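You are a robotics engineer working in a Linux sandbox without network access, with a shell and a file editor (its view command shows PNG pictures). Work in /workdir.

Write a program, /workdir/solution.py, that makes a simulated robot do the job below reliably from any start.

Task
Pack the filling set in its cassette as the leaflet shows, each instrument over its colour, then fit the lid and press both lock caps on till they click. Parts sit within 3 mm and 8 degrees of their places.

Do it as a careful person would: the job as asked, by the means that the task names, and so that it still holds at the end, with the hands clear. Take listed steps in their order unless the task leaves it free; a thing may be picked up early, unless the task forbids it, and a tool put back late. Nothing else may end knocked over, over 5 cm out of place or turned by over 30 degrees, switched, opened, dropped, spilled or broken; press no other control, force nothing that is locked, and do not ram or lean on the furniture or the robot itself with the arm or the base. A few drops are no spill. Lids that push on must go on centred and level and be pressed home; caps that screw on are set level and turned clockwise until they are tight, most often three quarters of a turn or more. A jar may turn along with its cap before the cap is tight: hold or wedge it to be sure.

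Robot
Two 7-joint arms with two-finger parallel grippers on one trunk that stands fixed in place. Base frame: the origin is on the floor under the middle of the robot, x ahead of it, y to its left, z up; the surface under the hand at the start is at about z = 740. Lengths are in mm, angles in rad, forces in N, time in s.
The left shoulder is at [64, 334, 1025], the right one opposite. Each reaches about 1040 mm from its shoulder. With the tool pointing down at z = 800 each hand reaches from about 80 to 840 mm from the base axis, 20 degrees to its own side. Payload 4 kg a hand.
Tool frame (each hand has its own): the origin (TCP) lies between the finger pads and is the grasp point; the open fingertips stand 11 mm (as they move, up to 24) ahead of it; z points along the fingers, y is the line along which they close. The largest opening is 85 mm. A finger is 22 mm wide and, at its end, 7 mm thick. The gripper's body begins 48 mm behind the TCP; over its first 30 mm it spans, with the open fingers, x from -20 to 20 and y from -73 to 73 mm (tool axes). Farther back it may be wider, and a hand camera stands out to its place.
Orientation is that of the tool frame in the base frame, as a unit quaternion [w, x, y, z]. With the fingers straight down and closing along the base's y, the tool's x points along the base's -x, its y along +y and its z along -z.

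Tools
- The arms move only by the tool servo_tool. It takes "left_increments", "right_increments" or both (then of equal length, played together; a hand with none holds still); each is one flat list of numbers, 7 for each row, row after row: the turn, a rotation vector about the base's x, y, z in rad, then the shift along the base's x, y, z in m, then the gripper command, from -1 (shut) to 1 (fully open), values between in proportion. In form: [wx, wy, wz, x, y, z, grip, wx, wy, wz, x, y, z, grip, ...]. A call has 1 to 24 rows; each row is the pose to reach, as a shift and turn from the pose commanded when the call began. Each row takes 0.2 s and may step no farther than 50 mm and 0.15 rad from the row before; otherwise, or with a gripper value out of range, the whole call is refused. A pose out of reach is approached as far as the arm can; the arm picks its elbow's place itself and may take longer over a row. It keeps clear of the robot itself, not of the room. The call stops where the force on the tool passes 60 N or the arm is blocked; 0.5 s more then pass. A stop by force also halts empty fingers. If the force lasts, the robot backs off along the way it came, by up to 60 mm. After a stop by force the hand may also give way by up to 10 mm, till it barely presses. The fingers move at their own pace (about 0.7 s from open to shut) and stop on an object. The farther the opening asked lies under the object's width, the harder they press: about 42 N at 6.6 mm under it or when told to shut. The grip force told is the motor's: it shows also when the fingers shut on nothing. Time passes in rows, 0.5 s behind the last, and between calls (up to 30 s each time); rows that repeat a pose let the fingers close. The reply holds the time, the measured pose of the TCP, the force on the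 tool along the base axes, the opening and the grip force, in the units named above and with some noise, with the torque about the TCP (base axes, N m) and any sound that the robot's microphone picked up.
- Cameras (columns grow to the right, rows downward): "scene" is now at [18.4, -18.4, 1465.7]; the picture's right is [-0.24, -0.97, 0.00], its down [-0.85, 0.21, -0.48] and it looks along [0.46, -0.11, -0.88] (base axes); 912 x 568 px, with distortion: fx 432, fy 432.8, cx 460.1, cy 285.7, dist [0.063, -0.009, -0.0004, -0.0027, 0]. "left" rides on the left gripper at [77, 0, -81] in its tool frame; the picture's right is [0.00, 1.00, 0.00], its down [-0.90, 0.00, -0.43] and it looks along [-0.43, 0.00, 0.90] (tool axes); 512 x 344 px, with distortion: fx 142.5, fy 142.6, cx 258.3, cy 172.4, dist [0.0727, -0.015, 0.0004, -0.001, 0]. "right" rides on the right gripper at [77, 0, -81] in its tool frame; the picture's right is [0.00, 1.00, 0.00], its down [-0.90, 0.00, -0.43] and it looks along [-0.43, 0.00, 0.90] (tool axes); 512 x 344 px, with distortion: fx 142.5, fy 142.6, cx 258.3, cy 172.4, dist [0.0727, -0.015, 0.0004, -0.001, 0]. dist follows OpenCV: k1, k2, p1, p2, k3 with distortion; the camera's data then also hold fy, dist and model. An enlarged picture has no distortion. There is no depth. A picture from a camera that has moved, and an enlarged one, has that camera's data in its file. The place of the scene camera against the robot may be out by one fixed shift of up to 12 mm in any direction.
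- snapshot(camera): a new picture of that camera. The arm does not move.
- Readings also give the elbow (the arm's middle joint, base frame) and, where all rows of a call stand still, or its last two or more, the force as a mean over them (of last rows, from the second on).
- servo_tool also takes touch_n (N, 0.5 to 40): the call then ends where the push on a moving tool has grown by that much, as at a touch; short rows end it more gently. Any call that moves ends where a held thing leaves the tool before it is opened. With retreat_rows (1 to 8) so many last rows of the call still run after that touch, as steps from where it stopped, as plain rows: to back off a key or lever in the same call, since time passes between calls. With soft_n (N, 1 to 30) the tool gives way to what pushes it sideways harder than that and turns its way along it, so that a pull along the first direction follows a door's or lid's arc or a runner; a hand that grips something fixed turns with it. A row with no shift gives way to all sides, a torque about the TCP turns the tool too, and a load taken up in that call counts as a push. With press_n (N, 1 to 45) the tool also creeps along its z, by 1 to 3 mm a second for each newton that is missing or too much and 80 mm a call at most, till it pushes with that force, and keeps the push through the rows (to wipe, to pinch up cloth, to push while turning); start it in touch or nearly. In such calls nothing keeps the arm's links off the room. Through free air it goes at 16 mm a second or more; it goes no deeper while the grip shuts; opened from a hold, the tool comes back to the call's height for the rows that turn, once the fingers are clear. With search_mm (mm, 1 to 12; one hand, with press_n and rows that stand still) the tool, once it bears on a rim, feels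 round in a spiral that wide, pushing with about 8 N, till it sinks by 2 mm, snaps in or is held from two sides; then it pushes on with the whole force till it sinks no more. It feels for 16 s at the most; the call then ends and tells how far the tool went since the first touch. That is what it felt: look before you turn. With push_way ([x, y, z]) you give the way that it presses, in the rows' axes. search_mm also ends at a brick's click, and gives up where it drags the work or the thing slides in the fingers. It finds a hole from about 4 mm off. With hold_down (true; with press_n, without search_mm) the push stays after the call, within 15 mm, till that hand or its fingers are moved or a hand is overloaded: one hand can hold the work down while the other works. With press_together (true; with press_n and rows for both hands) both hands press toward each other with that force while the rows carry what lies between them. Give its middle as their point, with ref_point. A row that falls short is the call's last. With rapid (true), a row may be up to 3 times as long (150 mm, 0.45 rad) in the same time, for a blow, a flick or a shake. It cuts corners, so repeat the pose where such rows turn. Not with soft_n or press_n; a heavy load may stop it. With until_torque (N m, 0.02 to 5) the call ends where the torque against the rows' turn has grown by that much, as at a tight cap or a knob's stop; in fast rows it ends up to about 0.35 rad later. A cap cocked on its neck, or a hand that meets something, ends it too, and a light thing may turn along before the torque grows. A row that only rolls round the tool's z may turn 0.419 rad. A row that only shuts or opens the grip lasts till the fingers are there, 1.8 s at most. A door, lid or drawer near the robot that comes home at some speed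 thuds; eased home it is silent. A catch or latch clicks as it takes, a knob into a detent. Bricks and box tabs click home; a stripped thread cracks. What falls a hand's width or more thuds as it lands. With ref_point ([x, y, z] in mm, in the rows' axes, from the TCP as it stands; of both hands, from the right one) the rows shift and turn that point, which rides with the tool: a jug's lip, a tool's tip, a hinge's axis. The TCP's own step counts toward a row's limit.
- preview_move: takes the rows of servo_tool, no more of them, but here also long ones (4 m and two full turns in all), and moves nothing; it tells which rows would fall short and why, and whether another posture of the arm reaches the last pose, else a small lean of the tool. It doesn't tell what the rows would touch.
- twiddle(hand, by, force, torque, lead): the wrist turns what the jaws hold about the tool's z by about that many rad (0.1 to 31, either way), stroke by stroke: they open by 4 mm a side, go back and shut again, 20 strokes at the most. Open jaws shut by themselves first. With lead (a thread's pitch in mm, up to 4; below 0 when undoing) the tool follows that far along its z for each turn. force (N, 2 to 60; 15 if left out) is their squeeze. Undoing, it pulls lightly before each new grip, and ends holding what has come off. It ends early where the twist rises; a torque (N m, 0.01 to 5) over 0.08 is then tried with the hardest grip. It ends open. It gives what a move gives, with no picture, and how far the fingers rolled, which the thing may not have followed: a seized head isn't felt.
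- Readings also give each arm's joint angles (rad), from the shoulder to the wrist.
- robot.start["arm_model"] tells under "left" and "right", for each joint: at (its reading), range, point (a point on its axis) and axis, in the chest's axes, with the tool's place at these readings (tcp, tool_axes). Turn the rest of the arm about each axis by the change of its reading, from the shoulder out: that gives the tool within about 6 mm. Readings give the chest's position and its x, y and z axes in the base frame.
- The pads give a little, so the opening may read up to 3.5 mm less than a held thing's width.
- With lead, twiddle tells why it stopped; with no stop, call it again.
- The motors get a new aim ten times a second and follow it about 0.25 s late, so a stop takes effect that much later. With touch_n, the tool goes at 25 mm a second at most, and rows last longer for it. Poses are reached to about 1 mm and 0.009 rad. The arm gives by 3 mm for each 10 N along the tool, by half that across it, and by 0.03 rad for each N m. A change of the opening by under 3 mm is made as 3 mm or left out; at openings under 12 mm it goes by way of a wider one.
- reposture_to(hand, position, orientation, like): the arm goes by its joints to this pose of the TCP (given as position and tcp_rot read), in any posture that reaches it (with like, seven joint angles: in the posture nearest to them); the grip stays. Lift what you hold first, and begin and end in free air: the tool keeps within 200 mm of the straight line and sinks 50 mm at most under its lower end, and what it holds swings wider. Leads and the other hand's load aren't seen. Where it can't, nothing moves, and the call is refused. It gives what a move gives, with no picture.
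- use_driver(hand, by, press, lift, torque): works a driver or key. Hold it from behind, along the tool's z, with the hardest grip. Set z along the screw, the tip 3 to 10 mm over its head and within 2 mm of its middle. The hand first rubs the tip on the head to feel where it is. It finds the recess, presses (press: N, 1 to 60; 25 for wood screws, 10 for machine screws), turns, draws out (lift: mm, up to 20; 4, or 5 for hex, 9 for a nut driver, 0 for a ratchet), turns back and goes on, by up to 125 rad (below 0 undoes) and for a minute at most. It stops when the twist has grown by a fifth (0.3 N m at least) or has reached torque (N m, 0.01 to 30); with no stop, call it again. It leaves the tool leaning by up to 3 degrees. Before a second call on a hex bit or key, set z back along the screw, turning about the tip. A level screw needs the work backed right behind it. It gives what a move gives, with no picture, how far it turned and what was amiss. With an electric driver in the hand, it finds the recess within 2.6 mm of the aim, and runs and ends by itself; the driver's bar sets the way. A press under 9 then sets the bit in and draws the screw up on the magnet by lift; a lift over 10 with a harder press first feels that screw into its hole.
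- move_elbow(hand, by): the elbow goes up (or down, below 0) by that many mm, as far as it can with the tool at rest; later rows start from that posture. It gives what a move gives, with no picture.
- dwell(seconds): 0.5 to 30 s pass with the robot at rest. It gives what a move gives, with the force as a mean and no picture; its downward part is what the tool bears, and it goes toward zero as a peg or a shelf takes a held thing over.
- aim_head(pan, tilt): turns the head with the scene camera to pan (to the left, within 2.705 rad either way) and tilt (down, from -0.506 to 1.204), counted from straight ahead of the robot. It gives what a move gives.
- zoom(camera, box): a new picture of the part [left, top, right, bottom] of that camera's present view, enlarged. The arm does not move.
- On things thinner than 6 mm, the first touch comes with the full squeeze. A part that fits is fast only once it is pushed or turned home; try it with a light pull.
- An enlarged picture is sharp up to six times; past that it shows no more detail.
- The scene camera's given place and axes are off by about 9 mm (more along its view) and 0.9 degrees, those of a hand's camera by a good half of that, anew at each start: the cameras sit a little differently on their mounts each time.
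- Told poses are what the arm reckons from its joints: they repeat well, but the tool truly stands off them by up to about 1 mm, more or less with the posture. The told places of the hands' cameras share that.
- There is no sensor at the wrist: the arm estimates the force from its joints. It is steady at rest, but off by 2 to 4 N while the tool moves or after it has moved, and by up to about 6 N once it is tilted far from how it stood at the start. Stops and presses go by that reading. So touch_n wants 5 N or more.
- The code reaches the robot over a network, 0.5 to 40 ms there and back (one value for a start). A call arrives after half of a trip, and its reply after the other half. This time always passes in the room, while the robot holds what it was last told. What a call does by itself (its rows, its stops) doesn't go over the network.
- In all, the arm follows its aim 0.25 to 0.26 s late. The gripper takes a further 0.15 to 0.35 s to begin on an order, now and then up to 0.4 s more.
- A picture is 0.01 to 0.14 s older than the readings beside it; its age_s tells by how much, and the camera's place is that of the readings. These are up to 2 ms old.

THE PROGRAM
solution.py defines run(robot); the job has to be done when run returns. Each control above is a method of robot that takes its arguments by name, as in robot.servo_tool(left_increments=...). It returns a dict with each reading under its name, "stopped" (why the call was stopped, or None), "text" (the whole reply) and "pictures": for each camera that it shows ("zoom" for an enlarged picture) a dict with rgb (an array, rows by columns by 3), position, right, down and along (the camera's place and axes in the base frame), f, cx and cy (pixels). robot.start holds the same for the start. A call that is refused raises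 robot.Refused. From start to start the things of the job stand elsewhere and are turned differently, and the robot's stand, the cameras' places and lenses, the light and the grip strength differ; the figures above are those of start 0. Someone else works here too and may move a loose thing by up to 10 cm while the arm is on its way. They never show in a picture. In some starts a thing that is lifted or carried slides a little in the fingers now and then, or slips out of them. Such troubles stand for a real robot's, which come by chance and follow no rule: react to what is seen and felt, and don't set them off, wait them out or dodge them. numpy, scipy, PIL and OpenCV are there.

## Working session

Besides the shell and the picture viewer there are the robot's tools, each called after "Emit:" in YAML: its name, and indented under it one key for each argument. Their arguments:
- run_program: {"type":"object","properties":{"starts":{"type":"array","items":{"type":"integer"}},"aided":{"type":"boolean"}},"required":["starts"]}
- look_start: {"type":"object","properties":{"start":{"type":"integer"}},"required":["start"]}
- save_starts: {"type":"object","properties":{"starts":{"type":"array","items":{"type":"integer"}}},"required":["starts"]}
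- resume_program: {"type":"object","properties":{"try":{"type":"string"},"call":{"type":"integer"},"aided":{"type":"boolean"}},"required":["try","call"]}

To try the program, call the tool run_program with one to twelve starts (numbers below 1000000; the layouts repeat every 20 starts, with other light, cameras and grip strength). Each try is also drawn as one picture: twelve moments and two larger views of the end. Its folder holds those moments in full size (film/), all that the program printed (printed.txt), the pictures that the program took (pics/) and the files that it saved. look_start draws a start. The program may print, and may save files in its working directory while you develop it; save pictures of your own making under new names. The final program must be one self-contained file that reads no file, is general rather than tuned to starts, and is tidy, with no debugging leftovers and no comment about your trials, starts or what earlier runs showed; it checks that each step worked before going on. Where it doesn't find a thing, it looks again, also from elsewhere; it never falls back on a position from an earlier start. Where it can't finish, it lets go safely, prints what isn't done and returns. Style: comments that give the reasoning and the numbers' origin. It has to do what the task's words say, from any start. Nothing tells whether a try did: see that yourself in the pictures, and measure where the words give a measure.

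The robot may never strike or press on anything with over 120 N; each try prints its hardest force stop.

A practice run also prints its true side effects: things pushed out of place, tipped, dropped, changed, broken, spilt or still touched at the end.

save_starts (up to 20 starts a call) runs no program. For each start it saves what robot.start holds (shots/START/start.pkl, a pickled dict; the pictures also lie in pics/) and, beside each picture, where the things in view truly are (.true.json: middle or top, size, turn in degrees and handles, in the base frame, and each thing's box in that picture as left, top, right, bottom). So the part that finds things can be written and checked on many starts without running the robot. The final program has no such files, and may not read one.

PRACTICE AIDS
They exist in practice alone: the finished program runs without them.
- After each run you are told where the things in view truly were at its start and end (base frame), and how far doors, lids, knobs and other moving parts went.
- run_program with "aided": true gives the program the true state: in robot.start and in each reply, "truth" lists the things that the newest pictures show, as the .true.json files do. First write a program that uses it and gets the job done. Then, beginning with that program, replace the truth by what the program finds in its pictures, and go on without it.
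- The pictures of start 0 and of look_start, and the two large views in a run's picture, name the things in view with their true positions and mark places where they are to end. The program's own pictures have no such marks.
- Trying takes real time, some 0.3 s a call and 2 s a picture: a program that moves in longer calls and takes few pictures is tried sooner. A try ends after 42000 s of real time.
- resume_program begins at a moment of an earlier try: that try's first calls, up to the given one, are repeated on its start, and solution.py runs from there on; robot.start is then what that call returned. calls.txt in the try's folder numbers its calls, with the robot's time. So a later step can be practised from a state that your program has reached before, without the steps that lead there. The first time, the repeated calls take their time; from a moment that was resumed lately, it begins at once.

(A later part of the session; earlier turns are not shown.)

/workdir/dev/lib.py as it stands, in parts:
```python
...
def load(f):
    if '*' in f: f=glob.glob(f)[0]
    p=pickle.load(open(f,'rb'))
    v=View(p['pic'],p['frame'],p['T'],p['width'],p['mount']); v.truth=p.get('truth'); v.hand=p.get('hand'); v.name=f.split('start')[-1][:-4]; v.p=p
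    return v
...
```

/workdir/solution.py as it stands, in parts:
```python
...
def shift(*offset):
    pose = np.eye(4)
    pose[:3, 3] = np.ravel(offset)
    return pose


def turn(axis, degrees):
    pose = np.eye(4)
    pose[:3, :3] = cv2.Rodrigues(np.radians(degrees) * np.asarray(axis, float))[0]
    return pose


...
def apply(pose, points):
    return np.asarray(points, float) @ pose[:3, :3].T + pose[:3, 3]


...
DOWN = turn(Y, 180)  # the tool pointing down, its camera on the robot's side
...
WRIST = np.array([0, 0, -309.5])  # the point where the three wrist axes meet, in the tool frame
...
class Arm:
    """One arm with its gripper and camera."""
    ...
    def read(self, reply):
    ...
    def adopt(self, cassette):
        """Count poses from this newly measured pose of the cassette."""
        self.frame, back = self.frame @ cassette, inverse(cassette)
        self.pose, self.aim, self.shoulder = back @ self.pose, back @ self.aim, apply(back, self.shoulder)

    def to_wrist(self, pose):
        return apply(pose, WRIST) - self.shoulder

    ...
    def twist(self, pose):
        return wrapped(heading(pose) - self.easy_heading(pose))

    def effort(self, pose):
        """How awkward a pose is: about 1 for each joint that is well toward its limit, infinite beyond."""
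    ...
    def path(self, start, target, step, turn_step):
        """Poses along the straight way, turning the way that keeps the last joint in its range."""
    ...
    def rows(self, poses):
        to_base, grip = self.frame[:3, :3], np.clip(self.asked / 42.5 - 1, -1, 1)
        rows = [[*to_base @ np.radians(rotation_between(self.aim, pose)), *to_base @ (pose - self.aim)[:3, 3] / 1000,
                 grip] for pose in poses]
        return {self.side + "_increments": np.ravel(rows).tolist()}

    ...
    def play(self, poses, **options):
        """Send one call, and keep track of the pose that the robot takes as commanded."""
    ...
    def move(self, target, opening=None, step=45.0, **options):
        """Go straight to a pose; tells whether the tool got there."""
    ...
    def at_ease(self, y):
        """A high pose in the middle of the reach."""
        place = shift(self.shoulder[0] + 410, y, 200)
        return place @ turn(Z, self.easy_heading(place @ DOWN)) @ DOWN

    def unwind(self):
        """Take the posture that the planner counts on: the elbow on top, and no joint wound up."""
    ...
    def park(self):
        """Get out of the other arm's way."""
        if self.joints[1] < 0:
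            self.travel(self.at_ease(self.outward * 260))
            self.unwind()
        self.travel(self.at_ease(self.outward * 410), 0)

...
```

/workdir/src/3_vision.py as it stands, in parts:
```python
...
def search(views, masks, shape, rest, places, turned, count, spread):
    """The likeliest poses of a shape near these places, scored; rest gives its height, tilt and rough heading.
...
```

```bash
cd /workdir && ls runs | tail -20 && cat dev/lib.py && cat dev/summary.sh && cat dev/slides.py && grep -v "stops so far" runs/015_start90/log.txt | cut -c1-220 | sed -n '/survey/,$p' | head -80
```

```text
012_start52
012_start54
012_start55
012_start57
012_start59
013_start60
013_start70
013_start72
014_start61
014_start63
014_start68
014_start74
014_start77
014_start79
015_start81
015_start88
015_start90
015_start94
015_start97
015_start99
import glob,pickle,os,time,sys
exec(''.join(open(f).read() for f in sorted(glob.glob('/workdir/src/[0-9]_*.py'))))
np.set_printoptions(precision=2,suppress=True,linewidth=200)
def load(f):
    if '*' in f: f=glob.glob(f)[0]
    p=pickle.load(open(f,'rb'))
    v=View(p['pic'],p['frame'],p['T'],p['width'],p['mount']); v.truth=p.get('truth'); v.hand=p.get('hand'); v.name=f.split('start')[-1][:-4]; v.p=p
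    return v
def fmt(p): return 'None' if p is None else f"({p[0,3]:.1f},{p[1,3]:.1f},{p[2,3]:.1f}|{yaw(p):.0f} t{angle(p[:3,2],Z):.0f})"
def newjob():
    j=Job.__new__(Job); j.contents,j.lid,j.caps=filling_set(); j.parts=[*j.contents,j.lid,*j.caps]; j.fixtures=[(FURNITURE,SAME),(CASSETTE,SAME),(RIMS,SAME)]; j.begun=False; return j
def jobat(v):
    j=newjob()
    for p,q,k in zip(j.parts,v.p['poses'],v.p['packed']): p.pose,p.packed=q,k
    for f in v.p['fixtures'][3:]: j.fixtures.append((CRADLE if f[2,3]>3 else CARD_STAND,f))
    return j
def trueof(part,views):
    key=part.colour+' handled' if 'instr' in part.name else part.name; out={}
    for v in views:
        for t in v.truth:
            if key in t['name']: out[tuple(t['centre'])]=(np.array(t['centre'])-v.p['C'],t['yaw'],t['tilt'])
    return list(out.values())
def draw(v,items,k=2,im=None):
    if im is None: im=cv2.resize(v.rgb,None,fx=k,fy=k,interpolation=cv2.INTER_CUBIC); im=(255*(im/255.)**.75).astype(np.uint8)
    for shape,pose,*col in items:
        i=shape.seen_from(apply(inverse(pose),v.eye)); P=apply(pose,shape.points[i]); T=shape.tangents[i]@pose[:3,:3].T*shape.lengths[i,None]*.25
        for a,b in zip(v.project(P-T),v.project(P+T)):
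            if max(abs(a).max(),abs(b).max())<3000: cv2.line(im,tuple(((a+.5)*k*16-8).astype(int).tolist()),tuple(((b+.5)*k*16-8).astype(int).tolist()),col[0] if col else (255,0,0),1,cv2.LINE_AA,4)
    cv2.putText(im,v.name,(3,14),0,0.5,(255,255,0),1)
    return im
def crop(v,items,point,mm=30,out=240,label=''):
    k=out/(2*mm*v.scale(point)); im=draw(v,items,k); c=((v.project(point)+.5)*k).astype(int)
    im=cv2.copyMakeBorder(im,out,out,out,out,cv2.BORDER_CONSTANT); c=np.clip(c,-out//2,np.array(im.shape[1::-1])-out*5//2+out)+out
    im=im[c[1]-out//2:c[1]+out//2,c[0]-out//2:c[0]+out//2].copy(); cv2.putText(im,label or v.name,(3,14),0,0.45,(255,255,0),1); return im
def sheet(ims,out,cols):
    H=max(i.shape[0] for i in ims);W=max(i.shape[1] for i in ims)
    rows=(len(ims)+cols-1)//cols; M=np.zeros((H*rows,W*cols,3),np.uint8)
    for k,i in enumerate(ims): M[k//cols*H:k//cols*H+i.shape[0],k%cols*W:k%cols*W+i.shape[1]]=i
    cv2.imwrite(out,M[...,::-1])
#!/bin/bash
# one line per notable event
for d in "$@"; do echo "== $d $(tail -1 $d/log.txt | cut -c1-40) feels: $(awk '/ plan /{if(n)printf "%s%d ",nm,n; nm=substr($0,index($0,"plan")+5,2); n=0} / feel /{if(nm!="")n++} END{printf "%s%d",nm,n}' $d/log.txt)"
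grep -E "FAIL|FIND|pressed False|   ! " $d/log.txt | grep -v "heard: snap" | cut -c1-${W:-150} | head -${N:-8}; done
import re,sys,ast,numpy as np
for d in sys.argv[1:]:
    o=[]; name=''
    for l in open(d+'/log.txt'):
        if ' plan ' in l: name=l.split(' plan ')[1].split()[0]
        m=re.search(r'held \(.*?\) \[(.*?)\] (\S+) (\[.*\])',l)
        if m:
            e=np.array(m[1].split(),float); T=ast.literal_eval(m[3])
            if not T: continue
            t=min(T,key=lambda t:np.linalg.norm(np.array(t[0])-e)); dd=np.array(t[0])-e
            if name in('red','orange','yellow'): dd[1]+=13
            dd[2]-={'notched':5.5,'bur':5.5,'pot':-2,'lid':9}.get(name,0)
            if np.abs(dd).max()>2.2 or t[2]>3: o.append(f"{name}{dd.round(1).tolist()}t{t[2]}")
    print(d[-7:],*o)
[  96  184.3] survey [('notc', '(-135.7,55.3,0.0|89.9 t0)'), ('notc', '(-185.8,55.0,0.0|89.9 t0)'), ('red ', '(-113.1,-242.3,13.0|-90.1 t0)'), ('oran', '(-23.1,-241.9,13.0|-90.0 t0)'), ('yell', '(66.9,-241.8,13.0|-90.0 t
[  97  184.3] plan notched rack right (-135.7,55.3,0.0|89.9 t0) (-15.0,-42.0,2.5|-0.0 t0) w 12 lean 0 0
[  99  188.2]    follow #26 0.81 (-135.7,55.3,0.0|89.9 t0) -> (-135.9,54.5,0.0|90.0 t0)
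[  99  188.2]      true [([-136, 55, 9], 0.0, 0), ([-186, 55, 9], 0.0, 0)]
[ 101  190.2]    follow #27 0.80 (-135.9,54.5,0.0|90.0 t0) -> (-136.1,54.5,0.0|90.0 t0)
[ 101  190.2]      true [([-136, 55, 9], 0.0, 0), ([-186, 55, 9], 0.0, 0)]
[ 103  193.6]    grip 0 11.5 24.0
[ 106  198.6]    follow #28 0.81 (0.0,0.0,0.0|-0.0 t0) -> (-0.0,-0.0,0.0|0.0 t0)
[ 106  198.6]      inhand 0.59 [0.7, 0.1, 0.5, -0.0, -0.2, 0.1] slid 0.61 [0.5, 0.0, 1.0, 0.1, -0.6, 0.2]
[ 106  198.6]      held (-14.9,-41.9,60.1|0.1 t0) [-14.9 -42.   64.1] 11.5 [([-13, -42, 70], -90.0, 1), ([-186, 55, 9], 0.0, 0)]
[ 113  205.6]    feel 3.62 off [-0.14  0.22] lag 1.62 F [-3.0, -1.5, 5.0] w 11.5
[ 121  212.2]    feel 4.42 off [ 0.16 -0.38] lag 2.42 F [-0.9, -0.9, 4.7] w 11.5
[ 129  218.7]    feel 3.32 off [-0.44  0.52] lag 1.32 F [-4.0, -0.2, 2.7] w 11.5
[ 136  224.5]    feel 5.22 off [-0.04  0.42] lag 1.22 F [-1.6, 0.1, 3.3] w 11.5
[ 146  232.4]    feel -0.18 off [ 0.26 -0.08] lag 1.82 F [-2.6, -0.8, 4.7] w 11.5
[ 148  234.6]    grip 15.5 15.7 0.1
[ 151  237.0]    follow #29 0.65 (-15.0,-42.0,2.5|-0.0 t0) -> (-39.8,-41.9,2.5|0.1 t0)
[ 151  237.0]      true [([-15, -42, 12], -90.0, 0), ([-186, 55, 9], 0.0, 0)]
[ 152  237.0] plan notched rack right (-39.8,-41.9,2.5|0.1 t0) (-15.0,-42.0,2.5|-0.0 t0) w 12 lean 0 0
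[ 154  238.6]    follow #30 0.67 (-39.8,-41.9,2.5|0.1 t0) -> (-15.7,-41.7,2.5|0.1 t0)
[ 154  238.6]      true [([-15, -42, 12], -90.0, 0), ([-186, 55, 9], 0.0, 0)]
[ 155  239.9] TAKE FAILED notched rack
[ 159  244.6] inspect [-39.81 -41.94   0.  ] () right
[ 159  244.6]    spot #32 notched rack ['0.56(-15.7,-41.8,2.5|0.1 t0)', '0.49(-39.7,-41.8,2.5|0.1 t0)']
[ 159  244.6] FIND notched rack (-15.7,-41.8,2.5|0.1 t0) [([-15, -42, 12], -90.0, 0), ([-186, 55, 9], 0.0, 0)]
[ 159  244.6] packed notched rack (-15.7,-41.8,2.5|0.1 t0)
[ 160  244.6] plan notched rack right (-185.8,55.0,0.0|89.9 t0) (-15.0,42.0,2.5|-0.0 t0) w 12 lean 0 0
[ 162  253.3]    follow #33 0.81 (-185.8,55.0,0.0|89.9 t0) -> (-186.2,54.8,0.0|89.9 t0)
[ 162  253.3]      true [([-15, -42, 12], -90.0, 0), ([-186, 55, 9], 0.0, 0)]
[ 164  255.4]    follow #34 0.79 (-186.2,54.8,0.0|89.9 t0) -> (-186.0,54.7,0.0|90.0 t0)
[ 164  255.4]      true [([-15, -42, 12], -90.0, 0), ([-186, 55, 9], 0.0, 0)]
[ 166  258.9]    grip 0 11.5 24.1
[ 168  262.3]    ! servo_tool stopped in row 7 (right hand): the held thing left the tool; the commanded pose is now the measured one ['stopped in row 7 (right hand): the held thing left the tool; the commanded pose is n
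[ 168  262.3]    MOVE FAILED [-77.15   5.77   0.43] [-0.    0.35 40.87] [0.965, 0.621, 0.234, 1.716, -0.188, 0.831, 0.068]
[ 168  262.3] LOWER FAILED notched rack 0.0
[ 169  263.4]    grip 15.5 16.0 0.1
[ 175  269.4] inspect [-92.31  47.71   0.  ] () right
[ 180  283.8] inspect [-70.  70.   0.] () left
[ 185  297.9] inspect [-70. -70.   0.] () right
[ 185  297.9]    spot #40 notched rack ['0.38(14.7,37.5,7.0|-0.1 t0)', '0.33(-22.2,34.5,20.0|-0.1 t0)']
[ 189  307.8] inspect [14.74 37.5  11.  ] (np.float64(99.76630257007497),) right
[ 193  313.6] inspect [-22.23  34.52  24.  ] (np.float64(99.76630257007497),) right
[ 197  319.1] inspect [27.3  36.36 11.  ] (np.float64(99.76630257007497),) right
[ 202  330.2] inspect [-70. 250.   0.] () left
[ 207  342.9] inspect [ -70. -250.    0.] () right
[ 209  352.2] end 795s
```

```bash
cd /workdir && for d in runs/*; do n=$(cat $d/log.txt $d/printed.txt $d/calls.txt 2>/dev/null | grep -c "left the tool"); [ $n -gt 0 ] && echo "$d $n"; done; echo; grep -v "stops so far" runs/015_start81/log.txt | cut -c1-200 | sed -n '/plan red/,$p' | head -60; head -5 runs/015_start81/calls.txt | cut -c1-300
```

```text
runs/014_start61 1
runs/014_start74 2
runs/014_start79 1
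runs/015_start81 1
runs/015_start90 1
runs/015_start97 1

[ 175  263.4] plan red instrument right (-112.9,-241.6,13.0|-90.0 t0) (-75.0,0.0,15.0|-90.0 t0) w 9 lean 20 20
[ 177  267.7]    follow #38 0.85 (-112.9,-241.6,13.0|-90.0 t0) -> (-111.3,-242.5,13.0|-89.8 t0)
[ 177  267.7]      true [([-113, -256, 13], -90.0, 0)]
[ 179  269.9]    follow #39 0.82 (-111.3,-242.5,13.0|-89.8 t0) -> (-111.4,-242.9,13.0|-89.8 t0)
[ 179  269.9]      true [([-113, -256, 13], -90.0, 0)]
[ 181  273.2]    grip 0 9.9 44.7
[ 184  276.9]    follow #40 0.83 (0.0,0.0,0.0|-0.0 t0) -> (0.7,-0.1,0.0|-0.0 t0)
[ 184  276.9]      inhand 0.76 [0.1, 0.6, 0.1, 0.0, -0.0, 0.0] slid 0.83 [-0.1, 0.6, 3.1, -0.0, -2.4, 0.0]
[ 184  276.9]      held (-75.8,0.4,64.5|-89.6 t0) [-75.8   0.4  64.5] 9.9 [([-76, -13, 64], -90.0, 1)]
[ 192  284.5]    feel 2.65 off [0.45 0.52] lag 2.65 F [-0.6, -2.0, 6.8] w 9.5
[ 201  291.9]    feel 2.35 off [0.05 0.02] lag 2.35 F [-1.4, -1.7, 6.2] w 9.5
[ 208  297.8]    feel 6.35 off [1.55 0.82] lag 2.35 F [1.1, 0.6, 5.8] w 9.5
[ 217  305.2]    feel 2.55 off [0.26 0.22] lag 2.55 F [-0.4, -1.9, 4.9] w 9.1
[ 226  312.6]    feel 2.55 off [ 0.15 -0.18] lag 2.55 F [-1.7, -1.9, 6.4] w 9.1
[ 235  320.0]    feel 2.35 off [0.26 0.13] lag 2.35 F [0.4, -0.9, 6.7] w 9.5
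[ 241  325.2]    feel 8.05 off [ 0.96 -0.18] lag 2.05 F [3.6, 0.0, 5.6] w 9.1
[ 250  332.6]    feel 2.65 off [-0.15 -0.18] lag 2.65 F [-0.4, -0.1, 5.0] w 9.1
[ 256  337.8]    feel 7.45 off [0.85 0.02] lag 1.45 F [2.3, -0.9, 3.6] w 9.1
[ 265  345.1]    feel 2.35 off [-0.04  0.02] lag 2.35 F [1.0, -0.2, 6.5] w 9.1
[ 274  352.5]    feel 2.45 off [-0.06  0.22] lag 2.45 F [-0.1, 0.5, 4.8] w 9.1
[ 283  359.9]    feel 2.45 off [-0.64  0.52] lag 2.45 F [1.9, -0.8, 7.6] w 9.1
[ 292  367.3]    feel 2.45 off [ 0.86 -0.18] lag 2.45 F [3.2, -0.8, 9.9] w 9.5
[ 301  374.8]    feel 2.35 off [-0.26 -0.28] lag 2.35 F [-1.0, -1.1, 6.5] w 9.1
[ 308  380.7]    feel 6.05 off [ 1.04 -0.08] lag 2.05 F [1.0, -0.9, 4.1] w 9.1
[ 309  381.9] LOWER FAILED red instrument 9.1
[ 311  384.2]    ! servo_tool stopped in row 4 (right hand): the held thing left the tool; the commanded pose is now the measured one ['stopped in row 4 (right hand): the held thing left the tool; the
[ 311  384.2]    MOVE FAILED [ 17.14 121.66  -0.27] [ 0.39 -0.05 -0.15] [0.234, 0.667, -0.215, 1.752, -0.019, 1.051, 1.155]
[ 311  384.2] LOWER FAILED red instrument 0.0
[ 312  385.6]    grip 12.5 12.9 0.0
[ 318  390.9] inspect [ -94.25 -121.12    0.  ] () right
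[ 318  390.9]    spot #42 red instrument ['0.89(-117.5,-58.0,4.5|-91.2 t0)', '0.13(-106.6,-57.2,13.0|-98.2 t0)']
[ 318  390.9] FIND red instrument (-117.5,-58.0,4.5|-91.2 t0) [([-118, -72, 5], -91.0, 0)]
[ 320  399.9] end 905s
1 0.1 s zoom
2 13.2 s reposture_to
3 15.0 s servo_tool
4 22.9 s reposture_to
5 25.1 s servo_tool
```

```bash
cd /workdir && for s in 014_start61 014_start74 014_start79 015_start97; do echo "== $s"; grep -v "stops so far" runs/$s/log.txt | cut -c1-190 | grep -B4 -A9 "left the tool" | grep -v "true \[" | head -32; done
```

```text
== 014_start61
[ 144  263.8]    follow #40 0.78 (-112.5,-242.3,13.0|-90.1 t0) -> (-111.6,-242.7,13.0|-90.0 t0)
[ 146  265.8]    follow #41 0.74 (-111.6,-242.7,13.0|-90.0 t0) -> (-111.5,-242.7,13.0|-90.0 t0)
[ 148  269.7]    ! servo_tool stopped in row 1 (right hand): the held thing left the tool; the commanded pose is now the measured one ['stopped in row 1 (right hand): the held thing left the
[ 148  269.7]    grip 0 0.0 30.5
[ 149  271.2]    grip 16.0 16.1 0.1
[ 151  273.7] TAKE FAILED red instrument
[ 155  276.6] inspect [-112.46 -242.26    0.  ] () right
[ 155  276.6]    spot #43 red instrument ['0.92(-112.9,-242.4,13.0|-90.1 t0)', '0.59(-112.9,-223.9,13.0|-90.2 t0)']
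[ 155  276.6] FIND red instrument (-112.9,-242.4,13.0|-90.1 t0) [([-114, -256, 13], -90.0, 0)]
[ 156  276.6] plan red instrument right (-112.9,-242.4,13.0|-90.1 t0) (-75.0,0.0,15.0|-90.0 t0) w 9 lean 20 20
[ 158  280.3]    follow #44 0.76 (-112.9,-242.4,13.0|-90.1 t0) -> (-112.5,-242.2,13.0|-90.0 t0)
== 014_start74
[ 169  287.3]    follow #47 0.75 (-111.8,-241.7,13.0|-89.9 t0) -> (-111.8,-242.0,13.0|-89.9 t0)
[ 171  290.6]    grip 0 10.0 19.8
[ 172  291.9]    ! servo_tool stopped in row 5 (right hand): the held thing left the tool; the commanded pose is now the measured one ['stopped in row 5 (right hand): the held thing left the
[ 172  291.9]    MOVE FAILED [-0.25  0.16 -0.59] [-0.06 -0.03  0.09] [-0.028, 0.794, -0.377, 1.524, 0.18, 1.21, 1.187]
[ 172  291.9] LOWER FAILED red instrument 0.0
[ 173  293.0]    grip 12.5 12.8 0.0
[ 179  298.2] inspect [-112.02 -241.94    0.  ] () right
[ 179  298.2]    spot #49 red instrument ['0.84(-111.8,-241.6,13.0|-90.1 t0)', '0.60(-111.7,-266.8,13.0|-90.0 t0)']
[ 179  298.2] FIND red instrument (-111.8,-241.6,13.0|-90.1 t0) [([-113, -256, 13], -90.0, 45)]
[ 180  298.2] plan red instrument right (-111.8,-241.6,13.0|-90.1 t0) (-75.0,0.0,15.0|-90.0 t0) w 9 lean 20 20
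[ 182  301.9]    follow #50 0.69 (-111.8,-241.6,13.0|-90.1 t0) -> (-111.5,-241.2,13.0|-90.0 t0)
--
[ 472  575.5]    feel 9.87 off [ 0.43 -0.11] lag 1.85 F [-1.1, 1.1, 2.9] w 1.5
[ 477  579.8]    feel 9.67 off [ 0.31 -0.09] lag 1.71 F [0.1, 1.0, 3.2] w 1.5
[ 482  584.1]    feel 9.77 off [ 0.11 -0.21] lag 1.6 F [-1.5, -0.5, 1.9] w 1.5
[ 483  585.2] LOWER FAILED card 1.5
[ 484  586.7]    ! servo_tool stopped in row 5 (right hand): the held thing left the tool; the commanded pose is now the measured one ['stopped in row 5 (right hand): the held thing left the
[ 484  586.7]    MOVE FAILED [ 0.44 -0.05  0.29] [-0.19  0.37 -0.04] [0.447, 1.173, -0.295, 0.51, 0.248, 1.525, 1.009]
[ 484  586.7] LOWER FAILED card 0.0
[ 485  587.8]    grip 5.3 6.0 0.0
[ 491  593.1] inspect [75.72 -4.07  0.  ] () right
[ 491  593.1]    spot #78 card ['0.49(85.4,41.5,20.0|-90.1 t0)', '0.37(118.2,28.4,-10.0|-88.1 t0)']
[ 495  598.3] inspect [85.41 41.45 32.  ] (np.float64(46.65202069091936),) right
[ 495  598.3]    spot #80 card ['0.43(82.8,52.1,7.0|-89.8 t0)', '0.37(63.3,54.4,7.0|-89.9 t0)']
[ 499  602.5] inspect [118.24  28.41   2.  ] (np.float64(46.65202069091936),) right
[ 499  602.5]    spot #82 card ['0.47(89.5,25.1,17.3|-89.8 t2)', '0.35(89.9,13.2,20.0|-89.8 t0)']
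== 014_start79
[ 170  245.3]    follow #35 0.83 (67.7,-241.5,13.0|-90.0 t0) -> (67.8,-241.5,13.0|-90.1 t0)
[ 172  248.5]    grip 0 9.2 35.3
[ 173  249.7]    ! servo_tool stopped in row 4 (right hand): the held thing left the tool; the commanded pose is now the measured one ['stopped in row 4 (right hand): the held thing left the
[ 173  249.7]    MOVE FAILED [-0.38  0.57 -0.78] [ 0.06  0.06 -0.03] [-0.021, 1.131, -0.356, 0.679, 0.326, 1.368, 1.367]
[ 173  249.7] LOWER FAILED yellow instrument 0.0
[ 174  250.8]    grip 12.5 12.9 0.0
[ 180  256.0] inspect [  67.38 -240.95    0.  ] () right
[ 180  256.0]    spot #37 yellow instrument ['0.97(68.0,-242.0,13.0|-90.1 t0)', '0.81(67.9,-259.5,13.0|-90.1 t0)']
[ 180  256.0] FIND yellow instrument (68.0,-242.0,13.0|-90.1 t0) [([66, -255, 13], -90.0, 0)]
[ 181  256.0] plan yellow instrument right (68.0,-242.0,13.0|-90.1 t0) (-27.0,0.0,15.0|-90.0 t0) w 9 lean 0 0
[ 183  259.4]    follow #38 0.81 (68.0,-242.0,13.0|-90.1 t0) -> (68.5,-242.3,13.0|-90.1 t0)
== 015_start97
[ 207  300.7]    follow #32 0.86 (-113.3,-242.2,13.0|-90.0 t0) -> (-112.5,-241.9,13.0|-89.9 t0)
[ 209  302.8]    follow #33 0.82 (-112.5,-241.9,13.0|-89.9 t0) -> (-112.5,-242.2,13.0|-90.0 t0)
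[ 211  306.7]    ! servo_tool stopped in row 1 (right hand): the held thing left the tool; the commanded pose is now the measured one ['stopped in row 1 (right hand): the held thing left the
[ 211  306.7]    grip 0 0.0 22.5
[ 212  307.8]    grip 16.0 16.1 0.0
[ 214  310.2] TAKE FAILED red instrument
[ 218  313.0] inspect [-113.26 -242.16    0.  ] () right
[ 218  313.0]    spot #35 red instrument ['0.88(-114.1,-241.9,13.0|-90.0 t0)', '0.49(-114.1,-224.5,13.0|-90.0 t0)']
[ 218  313.0] FIND red instrument (-114.1,-241.9,13.0|-90.0 t0) [([-114, -256, 13], -90.0, 0)]
[ 219  313.0] plan red instrument right (-114.1,-241.9,13.0|-90.0 t0) (-75.0,0.0,15.0|-90.0 t0) w 9 lean 20 20
[ 221  316.4]    follow #36 0.88 (-114.1,-241.9,13.0|-90.0 t0) -> (-113.0,-242.2,13.0|-89.9 t0)
```

```bash
cd /workdir && cat > dev/feels.py <<'E'
import re,sys,collections
R=collections.defaultdict(list)
for d in sys.argv[1:]:
    name=None; slid=None; feels=[]
    for l in open(d+'/log.txt'):
        if ' plan ' in l: name=l.split(' plan ')[1].split()[0]; feels=[]; slid=None
        m=re.search(r'slid (\S+) \[(.*)\]',l)
        if m: slid=[float(x) for x in m[2].split(',')]
        m=re.search(r'feel (\S+) ',l)
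        if m: feels.append(float(m[1]))
        if 'packed' in l and feels and slid: R[name].append(f"{feels[-1]:.1f}/{slid[2]:.1f}"+(f"x{len(feels)}" if len(feels)>1 else '')); feels=[]
for k,v in R.items(): print(k,*v)
E
python dev/feels.py runs/013* runs/014* runs/015*
```

```text
notched 0.4/-0.2 0.5/-0.1 0.7/-0.1x3 0.2/0.2 0.6/-0.6 0.7/-0.6 0.7/-0.4 0.9/-2.0 0.9/-0.6 0.9/-0.1 0.2/-0.6x5 0.6/-0.5 1.2/-0.6 0.8/-0.3 0.8/-0.1x8 0.9/-0.8x3 0.2/-1.0x4 1.3/-0.3x3
red 0.8/0.7 1.4/-4.9 0.9/2.6 0.7/-3.4 1.6/2.5 1.6/-1.9x3 1.3/4.5 0.7/-0.5 1.4/1.7
orange 0.9/-1.1 0.7/-1.3 0.9/0.4 1.6/-11.6x9 0.7/-4.7 0.4/1.9 1.2/5.5 0.8/-10.2 1.4/0.9
yellow 1.1/-2.6 0.7/0.2 1.1/-2.0 1.6/-10.1x3 1.2/1.8 0.7/1.9 1.7/3.4 0.9/1.0 1.2/-0.8
green 1.2/1.1 1.0/0.4 1.0/0.4 0.8/-2.3 1.3/-5.3 0.3/-0.1 0.5/3.0 0.7/2.2 0.7/-2.8
blue 0.9/-1.2 0.8/-3.0 0.8/-1.2 0.7/-1.7 0.7/-6.1 0.6/1.4 0.9/-7.2 2.2/5.0 1.2/0.1
purple 0.9/0.4 1.5/12.7x11 1.3/-0.3 0.6/-12.3 0.9/-5.9 0.7/0.1 1.4/5.1 0.9/1.3x7 0.3/-2.4
card 1.7/3.2 3.3/-10.5x2 3.3/-2.5x3 0.7/1.7x4 -0.1/1.3x2
pot 0.8/1.8 0.9/2.3 0.4/0.3 0.4/5.1x19 1.0/5.2
bur 1.3/0.2 0.8/0.2 0.8/-0.5x2 0.2/-0.9x3
lid 0.4/-0.6x4 0.3/-0.5 0.6/-0.5 -0.1/0.3
lock -0.1/2.7 -0.3/2.5 -0.3/2.0 0.1/1.7 -0.4/1.5 4.2/3.0 0.3/-0.7 4.9/3.2
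```

```bash
cd /workdir && grep -v "stops so far" runs/015_start97/log.txt | cut -c1-250 | sed -n '/plan pot/,$p' | grep -v "true \[" | head -48
```

```text
[ 432  538.5] plan pot left (-237.2,44.7,1.0|177.9 t90) (-200.9,37.1,0.0|-120.0 t0) w 22 lean 45 45
[ 433  542.4]    MOVE FAILED [182.29 363.63 117.31] [-1.46 45.01  7.52] [-0.778, 0.538, -0.993, 1.737, 0.492, 1.14, -0.466]
[ 435  545.8] TAKE FAILED pot
[ 440  552.5] inspect [-251.32   45.23    0.  ] () left
[ 440  552.5]    spot #65 pot ['0.39(-260.6,44.9,1.0|177.2 t90)', '0.32(-248.9,42.2,1.0|-93.1 t90)']
[ 444  560.7] inspect [-246.52   44.23    1.  ] (np.float64(42.06135435222376),) left
[ 444  560.7]    spot #67 pot ['0.62(-236.7,44.2,1.0|178.0 t90)']
[ 444  560.7] FIND pot (-236.7,44.2,1.0|178.0 t90) [([-249, 45, 1], 87.0, 90)]
[ 445  560.7] plan pot left (-236.7,44.2,1.0|178.0 t90) (-200.9,37.1,0.0|-120.0 t0) w 22 lean 45 45
[ 447  579.1]    follow #68 0.66 (-236.7,44.2,1.0|178.0 t90) -> (-236.6,43.7,1.0|177.5 t90)
[ 449  582.1]    follow #69 0.63 (-236.6,43.7,1.0|177.5 t90) -> (-236.9,43.5,1.0|177.3 t90)
[ 451  585.4]    grip 0 21.6 28.3
[ 463  602.0]    feel -0.40 off [0.16 0.09] lag 1.6 F [-0.4, 0.2, 4.2] w 21.6
[ 465  604.0]    grip 25.5 25.6 0.0
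[ 466  605.3]    MOVE FAILED [-3.7  -4.13 -0.2 ] [ 0.01  0.25 -0.52] [-0.393, 1.274, -1.147, 1.815, -2.683, -0.71, 1.384]
[ 467  607.0]    MOVE FAILED [-9.5  -7.4  -7.81] [-0.37  0.67 -1.04] [-0.377, 1.213, -1.161, 1.819, -2.766, -0.735, 1.407]
[ 468  607.0]    follow #70 0.76 (-200.9,37.1,0.0|-120.0 t0) -> (-199.3,39.1,0.0|-106.3 t0)
[ 469  612.2]    MOVE FAILED [ -85.8  -310.13 -107.17] [-18.79  35.88  41.61] [-0.408, 1.176, -1.234, 1.752, -2.676, -0.967, 1.433]
[ 471  613.7] plan pot right (-199.3,39.1,0.0|-120.0 t0) (77.0,-64.0,2.5|180.0 t0) w 22 lean 0 0
[ 472  616.8]    MOVE FAILED [ 2.24 -2.25 -0.5 ] [ 1.36  0.39 -1.32] [0.871, 0.602, 0.115, 1.78, -0.126, 0.754, 0.342]
[ 473  617.9] TAKE FAILED pot
[ 474  619.9]    MOVE FAILED [-1.72  2.24  0.33] [-1.05 -1.05  1.32] [0.864, 0.36, 0.023, 1.738, 0.021, 1.045, 0.744]
[ 477  621.2] inspect [-199.29   39.15    0.  ] () right
[ 477  621.2]    spot #72 pot ['0.55(-200.6,39.1,0.0|-0.1 t0)', '0.26(-43.7,103.5,31.0|86.7 t90)']
[ 481  632.0] inspect [-200.65   39.07   14.1 ] (np.float64(42.06135435222376),) right
[ 481  632.0]    spot #74 pot ['0.64(-199.8,38.6,0.0|6.9 t0)', '0.23(-206.5,33.6,1.0|34.9 t90)']
[ 481  632.0] FIND pot (-199.8,38.6,0.0|0.0 t0) [([-200, 39, 12], 72.0, 0)]
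[ 482  632.0] plan pot right (-199.8,38.6,0.0|-120.0 t0) (77.0,-64.0,2.5|180.0 t0) w 22 lean 0 0
[ 483  640.6]    MOVE FAILED [-0.03 -4.03  3.6 ] [ 2.82 -1.68 -0.65] [0.906, 0.569, 0.155, 1.838, -0.155, 0.691, 0.379]
[ 484  641.7] TAKE FAILED pot
[ 485  643.6]    MOVE FAILED [ 0.12  4.15 -2.97] [-3.08  0.    0.35] [0.887, 0.394, 0.045, 1.698, 0.021, 1.089, 0.724]
[ 488  644.9] inspect [-199.83   38.63    0.  ] () right
[ 488  644.9]    spot #76 pot ['0.56(-200.5,38.9,0.0|0.4 t0)', '0.11(-73.7,118.2,11.0|-91.1 t90)']
[ 488  644.9] FIND pot (-200.5,38.9,0.0|0.0 t0) [([-200, 39, 12], 72.0, 0)]
[ 489  644.9] plan pot right (-200.5,38.9,0.0|-120.0 t0) (77.0,-64.0,2.5|180.0 t0) w 22 lean 0 0
[ 490  658.0]    MOVE FAILED [ 3.61 -0.52  9.2 ] [ 3.97 -2.08 -0.49] [0.901, 0.557, 0.154, 1.834, -0.166, 0.688, 0.394]
[ 491  659.1] TAKE FAILED pot
[ 492  661.0]    MOVE FAILED [-3.76  0.37 -9.57] [-4.7  -0.48  0.59] [0.935, 0.401, 0.086, 1.714, 0.028, 1.086, 0.714]
[ 495  662.3] inspect [-200.46   38.92    0.  ] () right
[ 495  662.3]    spot #78 pot ['0.56(-200.3,39.1,0.0|1.5 t0)', '0.24(-2.1,117.7,11.0|85.8 t90)']
[ 495  662.3] FIND pot (-200.3,39.1,0.0|-0.0 t0) [([-200, 39, 12], 72.0, 0)]
[ 496  662.3] plan pot right (-200.3,39.1,0.0|-120.0 t0) (77.0,-64.0,2.5|180.0 t0) w 22 lean 0 0
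[ 497  675.4]    MOVE FAILED [ 3.09 -0.29 10.2 ] [ 4.11 -1.86 -0.49] [0.916, 0.557, 0.18, 1.834, -0.195, 0.693, 0.421]
[ 498  676.5] TAKE FAILED pot
[ 499  678.4]    MOVE FAILED [ -3.07   0.1  -10.07] [-4.7  -0.48  0.43] [0.937, 0.401, 0.093, 1.714, 0.026, 1.084, 0.717]
[ 502  679.7] inspect [-200.34   39.09    0.  ] () right
[ 502  679.7]    spot #80 pot ['0.56(-200.3,39.0,0.0|1.1 t0)', '0.26(-2.4,117.9,11.0|86.9 t90)']
[ 502  679.7] FIND pot (-200.3,39.0,0.0|0.0 t0) [([-200, 39, 12], 72.0, 0)]
```

```bash
cd /workdir && ls runs/015_start97 | grep -v pkl; ls runs/015_start97/film; python - <<'E'
import pickle,glob,numpy as np
np.set_printoptions(precision=3,suppress=True,linewidth=200)
f=sorted(glob.glob('shots/*/start.pkl'))[0]; s=pickle.load(open(f,'rb'))
for side in ('left','right'):
    m=s['arm_model'][side]
    for k in m: print(side,k,np.array(m[k]).tolist())
E
```

```text
calls.txt
film
film.png
log.txt
pics
printed.txt
solution.py
00_0s.png
01_34s.png
02_64s.png
03_90s.png
04_174s.png
05_216s.png
06_267s.png
07_330s.png
08_408s.png
09_506s.png
10_639s.png
11_758s.png
left at [0.74264, 0.36966, -0.07575, 1.49261, 0.02915, 1.27898, 2.32146]
left range [[-3.05433, 3.05433], [-2.19911, 2.19911], [-3.05433, 3.05433], [0.03491, 2.53073], [-3.05433, 3.05433], [-2.04204, 2.04204], [-3.05433, 3.05433]]
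left point [[60.0, 330.0, -128.4], [63.6, 334.0, 0.0], [124.0, 287.2, 196.2], [175.3, 231.5, 392.5], [306.7, 80.9, 333.0], [375.7, 6.4, 302.7], [375.8, 6.2, 135.2]]
left axis [[0.0, 0.0, -1.0], [0.6763, 0.7367, 0.0], [0.2662, -0.2444, 0.9324], [0.7263, 0.6868, -0.0274], [0.6526, -0.7015, -0.2864], [0.7323, 0.681, 0.0006], [0.0013, -0.0006, -1.0]]
left slides [False, False, False, False, False, False, False]
left tcp [376.0, 6.1, -6.8]
left tool_axes [[-1.0, 0.0015, -0.0013], [0.0015, 1.0, -0.0006], [0.0013, -0.0006, -1.0]]
right at [0.5332, 0.46356, 0.94265, 1.51146, -0.37891, 1.35856, -2.70177]
right range [[-3.05433, 3.05433], [-2.19911, 2.19911], [-3.05433, 3.05433], [0.03491, 2.53073], [-3.05433, 3.05433], [-2.04204, 2.04204], [-3.05433, 3.05433]]
right point [[60.0, -330.0, -128.4], [62.7, -334.6, 0.0], [147.0, -292.3, 188.2], [230.1, -238.9, 374.0], [416.6, -319.9, 328.1], [510.5, -363.8, 306.0], [510.8, -363.7, 138.5]]
right axis [[0.0, 0.0, 1.0], [-0.5083, 0.8612, 0.0], [-0.3851, -0.2273, -0.8945], [0.3246, 0.8739, -0.3618], [-0.8852, 0.4154, 0.2093], [0.4248, 0.9053, 0.0], [-0.0013, 0.0006, 1.0]]
right slides [False, False, False, False, False, False, False]
right tcp [511.0, -363.8, -3.5]
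right tool_axes [[-1.0, -0.001, -0.0013], [-0.001, 1.0, -0.0006], [0.0013, -0.0006, -1.0]]
```

View /workdir/runs/015_start97/film/10_639s.png

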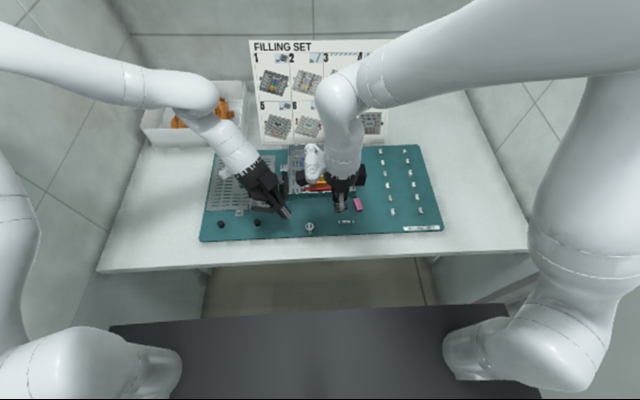

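```bash
cd /workdir && grep  "   ! " runs/015_start97/log.txt | cut -c1-330 | sed -n '2,8p'; grep -E "^(43[0-9]|44[5-7]|46[0-9]|47[0-2]) " runs/015_start97/calls.txt | tr '\n' ';'; for d in runs/01[3-5]*; do echo $d $(grep -c move_elbow $d/calls.txt) $(grep -c "MOVE FAILED" $d/log.txt); done | tr '\n' ';'
```

```text
[ 433  542.4]    ! servo_tool stopped in row 1 (left hand): the arm was blocked (upper arm on something outside); the commanded pose is now the measured one ['the left upper arm leant on something, up to 18 N', 'stops so far: 1', 'stopped in row 1 (left hand): the arm was blocked (upper arm on something outside); the commanded p
[ 434  544.1]    ! move_elbow None ['the left upper arm leant on something, up to 5 N', 'stops so far: 1']
[ 435  545.8]    ! servo_tool None ['stops so far: 1']
[ 436  549.1]    ! servo_tool None ['stops so far: 1']
[ 437  551.2]    ! move_elbow None ['stops so far: 1']
[ 439  552.5]    ! servo_tool None ['stops so far: 1']
[ 441  559.4]    ! servo_tool None ['stops so far: 1']
430 523.7 s zoom;431 538.5 s servo_tool;432 538.5 s preview_move;433 542.4 s servo_tool;434 544.1 s move_elbow;435 545.8 s servo_tool;436 549.1 s servo_tool;437 551.2 s move_elbow;438 551.2 s zoom;439 552.5 s servo_tool;445 574.0 s preview_move;446 579.1 s servo_tool;447 579.1 s zoom;460 599.8 s servo_tool;461 600.5 s servo_tool;462 601.2 s servo_tool;463 602.0 s servo_tool;464 603.1 s servo_tool;465 604.0 s servo_tool;466 605.3 s servo_tool;467 607.0 s servo_tool;468 607.0 s zoom;469 612.2 s servo_tool;470 613.7 s move_elbow;471 613.7 s preview_move;472 616.8 s servo_tool;runs/013_start60 2 0;runs/013_start70 3 0;runs/013_start72 3 0;runs/014_start61 3 0;runs/014_start63 3 0;runs/014_start68 3 0;runs/014_start74 3 2;runs/014_start77 2 0;runs/014_start79 1 1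;runs/015_start81 3 1;runs/015_start88 3 0;runs/015_start90 2 1;runs/015_start94 15 0;runs/015_start97 7 20;runs/015_start99 2 0;
```

```bash
cd /workdir && ls shots | tr '\n' ' '; python - <<'E'
import pickle,glob,numpy as np,json,cv2
ims=[]
for k in range(20):
    s=pickle.load(open(f'shots/{k}/start.pkl','rb'))
    T=json.load(open(glob.glob(f'shots/{k}/pics/*scene*.true.json')[0]))
    T=T if isinstance(T,list) else T.get('things',T)
    c=[t for t in T if 'cassette' in t['name']][0]
    print(k,c['centre'],c['yaw'],end=' | ')
    p=s['pictures']['scene']
    xs,ys=np.meshgrid(np.arange(900,200,-4.),np.arange(800,-800,-4.),indexing='ij')
    P=np.stack([xs,ys,np.full_like(xs,740)],-1)-p['position']; L=P@np.c_[p['right'],p['down'],p['along']]
    f=L[...,:2]/L[...,2:]; r=(f**2).sum(-1,keepdims=True); d=p['dist']; u=f*(1+d[0]*r+d[1]*r*r)*p['f']+[p['cx'],p['cy']]
    im=cv2.remap(p['rgb'],u.astype(np.float32),None,cv2.INTER_LINEAR)
    for y in(-600,-500,500,600): im[::3,(800-y)//4]=(255,0,0)
    cv2.putText(im,str(k),(3,14),0,.5,(255,255,0),1); ims.append(im)
print([t['name'] for t in T])
cv2.imwrite('pics/walls.png',np.vstack([np.hstack(ims[i:i+4]) for i in range(0,20,4)])[...,::-1])
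E
```

```text
0 1 10 11 12 13 14 15 16 17 18 19 2 3 4 5 6 7 8 9 0 [474.0, -85.0, 771.0] -90.0 | 1 [474.0, -35.0, 771.0] -90.0 | 2 [474.0, 15.0, 771.0] -90.0 | 3 [524.0, -85.0, 771.0] -90.0 | 4 [574.0, -85.0, 771.0] -90.0 | 5 [524.0, 15.0, 771.0] -90.0 | 6 [524.0, 15.0, 771.0] -90.0 | 7 [524.0, -85.0, 771.0] -90.0 | 8 [524.0, -85.0, 771.0] -90.0 | 9 [474.0, -35.0, 771.0] -90.0 | 10 [474.0, -35.0, 771.0] -90.0 | 11 [474.0, -35.0, 771.0] -90.0 | 12 [474.0, -35.0, 771.0] -90.0 | 13 [474.0, -35.0, 771.0] -90.0 | 14 [574.0, 15.0, 771.0] -90.0 | 15 [474.0, -85.0, 771.0] -90.0 | 16 [474.0, 15.0, 771.0] -90.0 | 17 [574.0, -35.0, 771.0] -90.0 | 18 [474.0, -35.0, 771.0] -90.0 | 19 [674.0, -35.0, 771.0] -90.0 | ['small bur holder', 'small steel pot', 'indicator card', 'notched rack', 'notched rack', 'red handled mirror', 'orange handled probe', 'yellow handled probe', 'green handled excavator', 'blue handled plugger', 'purple handled burnisher', 'slotted steel lid', 'lock cap', 'lock cap', 'work board', 'filling set cassette']
```

View /workdir/pics/walls.png

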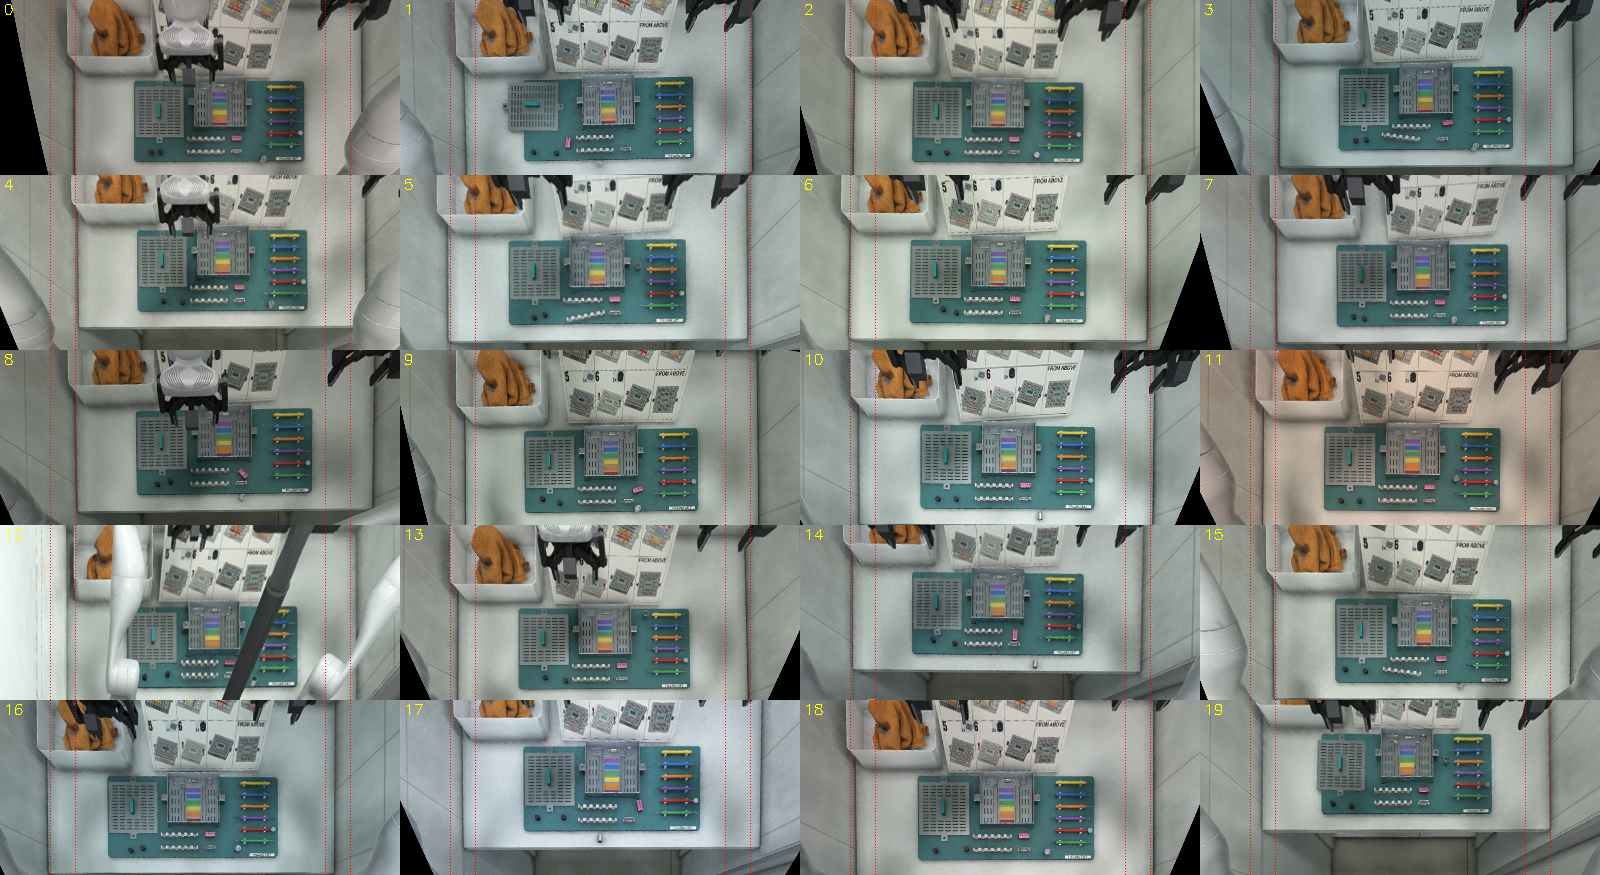

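```bash
cd /workdir && cp solution.py /tmp/solution_015.py && cat src/1_* src/2_* src/3_* src/4_* > solution.py && cat >> solution.py <<'E'

np.set_printoptions(precision=2, suppress=True, linewidth=250)
def swivel(arm):
    w=arm.to_wrist(arm.pose); a=w/np.linalg.norm(w); up=np.cross(np.cross(a,Z),a); up/=np.linalg.norm(up); side=np.cross(Z,a); side/=np.linalg.norm(side)
    e=arm.elbow-arm.shoulder; return arm.outward*np.degrees(np.arctan2(e@side,e@up))
def run(robot):
    L=open('log.txt','w',buffering=1)
    arms=[Arm(robot,s) for s in('left','right')]
    for a in arms:
        a.adopt(shift(474,-85,750)); a.unwind(); a.park()
    arm=arms[1]; rng=np.random.default_rng(1); n=0
    while n<60:
        lean=rng.choice([0,20,45,45]); way=rng.uniform(0,360)
        p=[rng.uniform(-260,60),rng.uniform(-250,120),90]
        T=shift(p)@turn([np.cos(np.radians(way)),np.sin(np.radians(way)),0],lean)@turn(Z,way+90+rng.choice([0,180]))@DOWN
        e=arm.effort(shift(0,0,-60)@T)
        if not e<8: continue
        n+=1
        start=arm.at_ease(-260); arm.move(start); arm.read(robot.move_elbow(hand='right',by=300)); s0=swivel(arm)
        if abs(s0)>10 or arm.joints[5]<0: arm.unwind(); s0=swivel(arm)
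        poses=arm.path(arm.aim,T,45,8)
        pv=robot.preview_move(**arm.rows(arm.path(arm.aim,T,300,60)))
        if n<3: print(pv['text'][:300],list(pv)[:8],file=L)
        t0=pv.get('clock'); o=arm.play(poses[:24]); w=arm.to_wrist(T)
        print(n,np.round(p),lean,'eff %.1f'%e,'wrist',np.round(apply(arm.frame@T,WRIST)),'tw %.0f'%arm.twist(T),'rows',len(poses),'dt %.1f'%(o['clock']-t0-.2*len(poses)),'sw %.0f->%.0f'%(s0,swivel(arm)),np.array(arm.joints),'short' in pv['text'],o['stopped'] or '',file=L)
E
```

```text
(no output)
```

Emit:
run_program:
  starts: [0]

```text
start 0: the program crashed; ended at 25 s after 8 calls; force stops 0; side effects: none; picture: runs/016_start0/film.png
truly, at the start (base frame, mm): small bur holder middle [341.0, -150.0, 762.0], turned -90.0 degrees; small steel pot middle [257.0, -253.0, 762.0], turned -164.0 degrees; indicator card middle [291.0, -150.0, 762.0], turned -90.0 degrees; notched rack middle [338.0, -30.0, 759.0], turned 0.0 degrees; notched rack middle [288.0, -30.0, 759.0], turned 0.0 degrees; red handled mirror middle [361.0, -341.0, 763.0], turned -90.0 degrees; orange handled probe middle [451.0, -340.0, 763.0], turned -90.0 degrees; yellow handled probe middle [540.0, -340.0, 763.0], turned -90.0 degrees; green handled excavator middle [316.0, -327.0, 763.0], turned -90.0 degrees; blue handled plugger middle [496.0, -327.0, 763.0], turned -90.0 degrees; purple handled burnisher middle [406.0, -327.0, 763.0], turned -90.0 degrees; slotted steel lid middle [449.0, 153.0, 760.0], turned 0.0 degrees; lock cap middle [288.0, 185.0, 757.0], turned -90.0 degrees; lock cap middle [289.0, 149.0, 757.0], turned 113.0 degrees; work board middle [416.0, -85.0, 751.0], turned -90.0 degrees; filling set cassette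 middle [474.0, -85.0, 771.0], turned -90.0 degrees
truly, at the end (base frame, mm): small bur holder middle [341.0, -150.0, 762.0], turned -90.0 degrees; small steel pot middle [257.0, -253.0, 762.0], turned -164.0 degrees; indicator card middle [291.0, -150.0, 762.0], turned -90.0 degrees; notched rack middle [338.0, -30.0, 759.0], turned 0.0 degrees; notched rack middle [288.0, -30.0, 759.0], turned 0.0 degrees; red handled mirror middle [361.0, -341.0, 763.0], turned -90.0 degrees; orange handled probe middle [451.0, -340.0, 763.0], turned -90.0 degrees; yellow handled probe middle [540.0, -340.0, 763.0], turned -90.0 degrees; green handled excavator middle [316.0, -327.0, 763.0], turned -90.0 degrees; blue handled plugger middle [496.0, -327.0, 763.0], turned -90.0 degrees; purple handled burnisher middle [406.0, -327.0, 763.0], turned -90.0 degrees; slotted steel lid middle [449.0, 153.0, 760.0], turned 0.0 degrees; lock cap middle [288.0, 185.0, 757.0], turned -90.0 degrees; lock cap middle [289.0, 149.0, 757.0], turned 113.0 degrees; filling set cassette middle [474.0, -85.0, 771.0], turned -90.0 degrees; work board middle [416.0, -85.0, 751.0], turned -90.0 degrees
Traceback (most recent call last):
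  File "solution.py", line 932, in run
    print(n,np.round(p),lean,'eff %.1f'%e,'wrist',np.round(apply(arm.frame@T,WRIST)),'tw %.0f'%arm.twist(T),'rows',len(poses),'dt %.1f'%(o['clock']-t0-.2*len(poses)),'sw %.0f->%.0f'%(s0,swivel(arm)),np.array(arm.joints),'short' in pv['text'],o['stopped'] or '',file=L)
                                                                                                                                         ~~~~~~~~~~^~~
TypeError: unsupported operand type(s) for -: 'float' and 'NoneType'
```

```bash
cd /workdir && cat runs/016_start0/log.txt; sed -i "s/t0=pv.get('clock'); o=/t0=robot.dwell(seconds=0.5)['clock']; o=/" solution.py
```

```text
every row is in reach ['stopped', 'text', 'every row is in reach', 'pictures']
```

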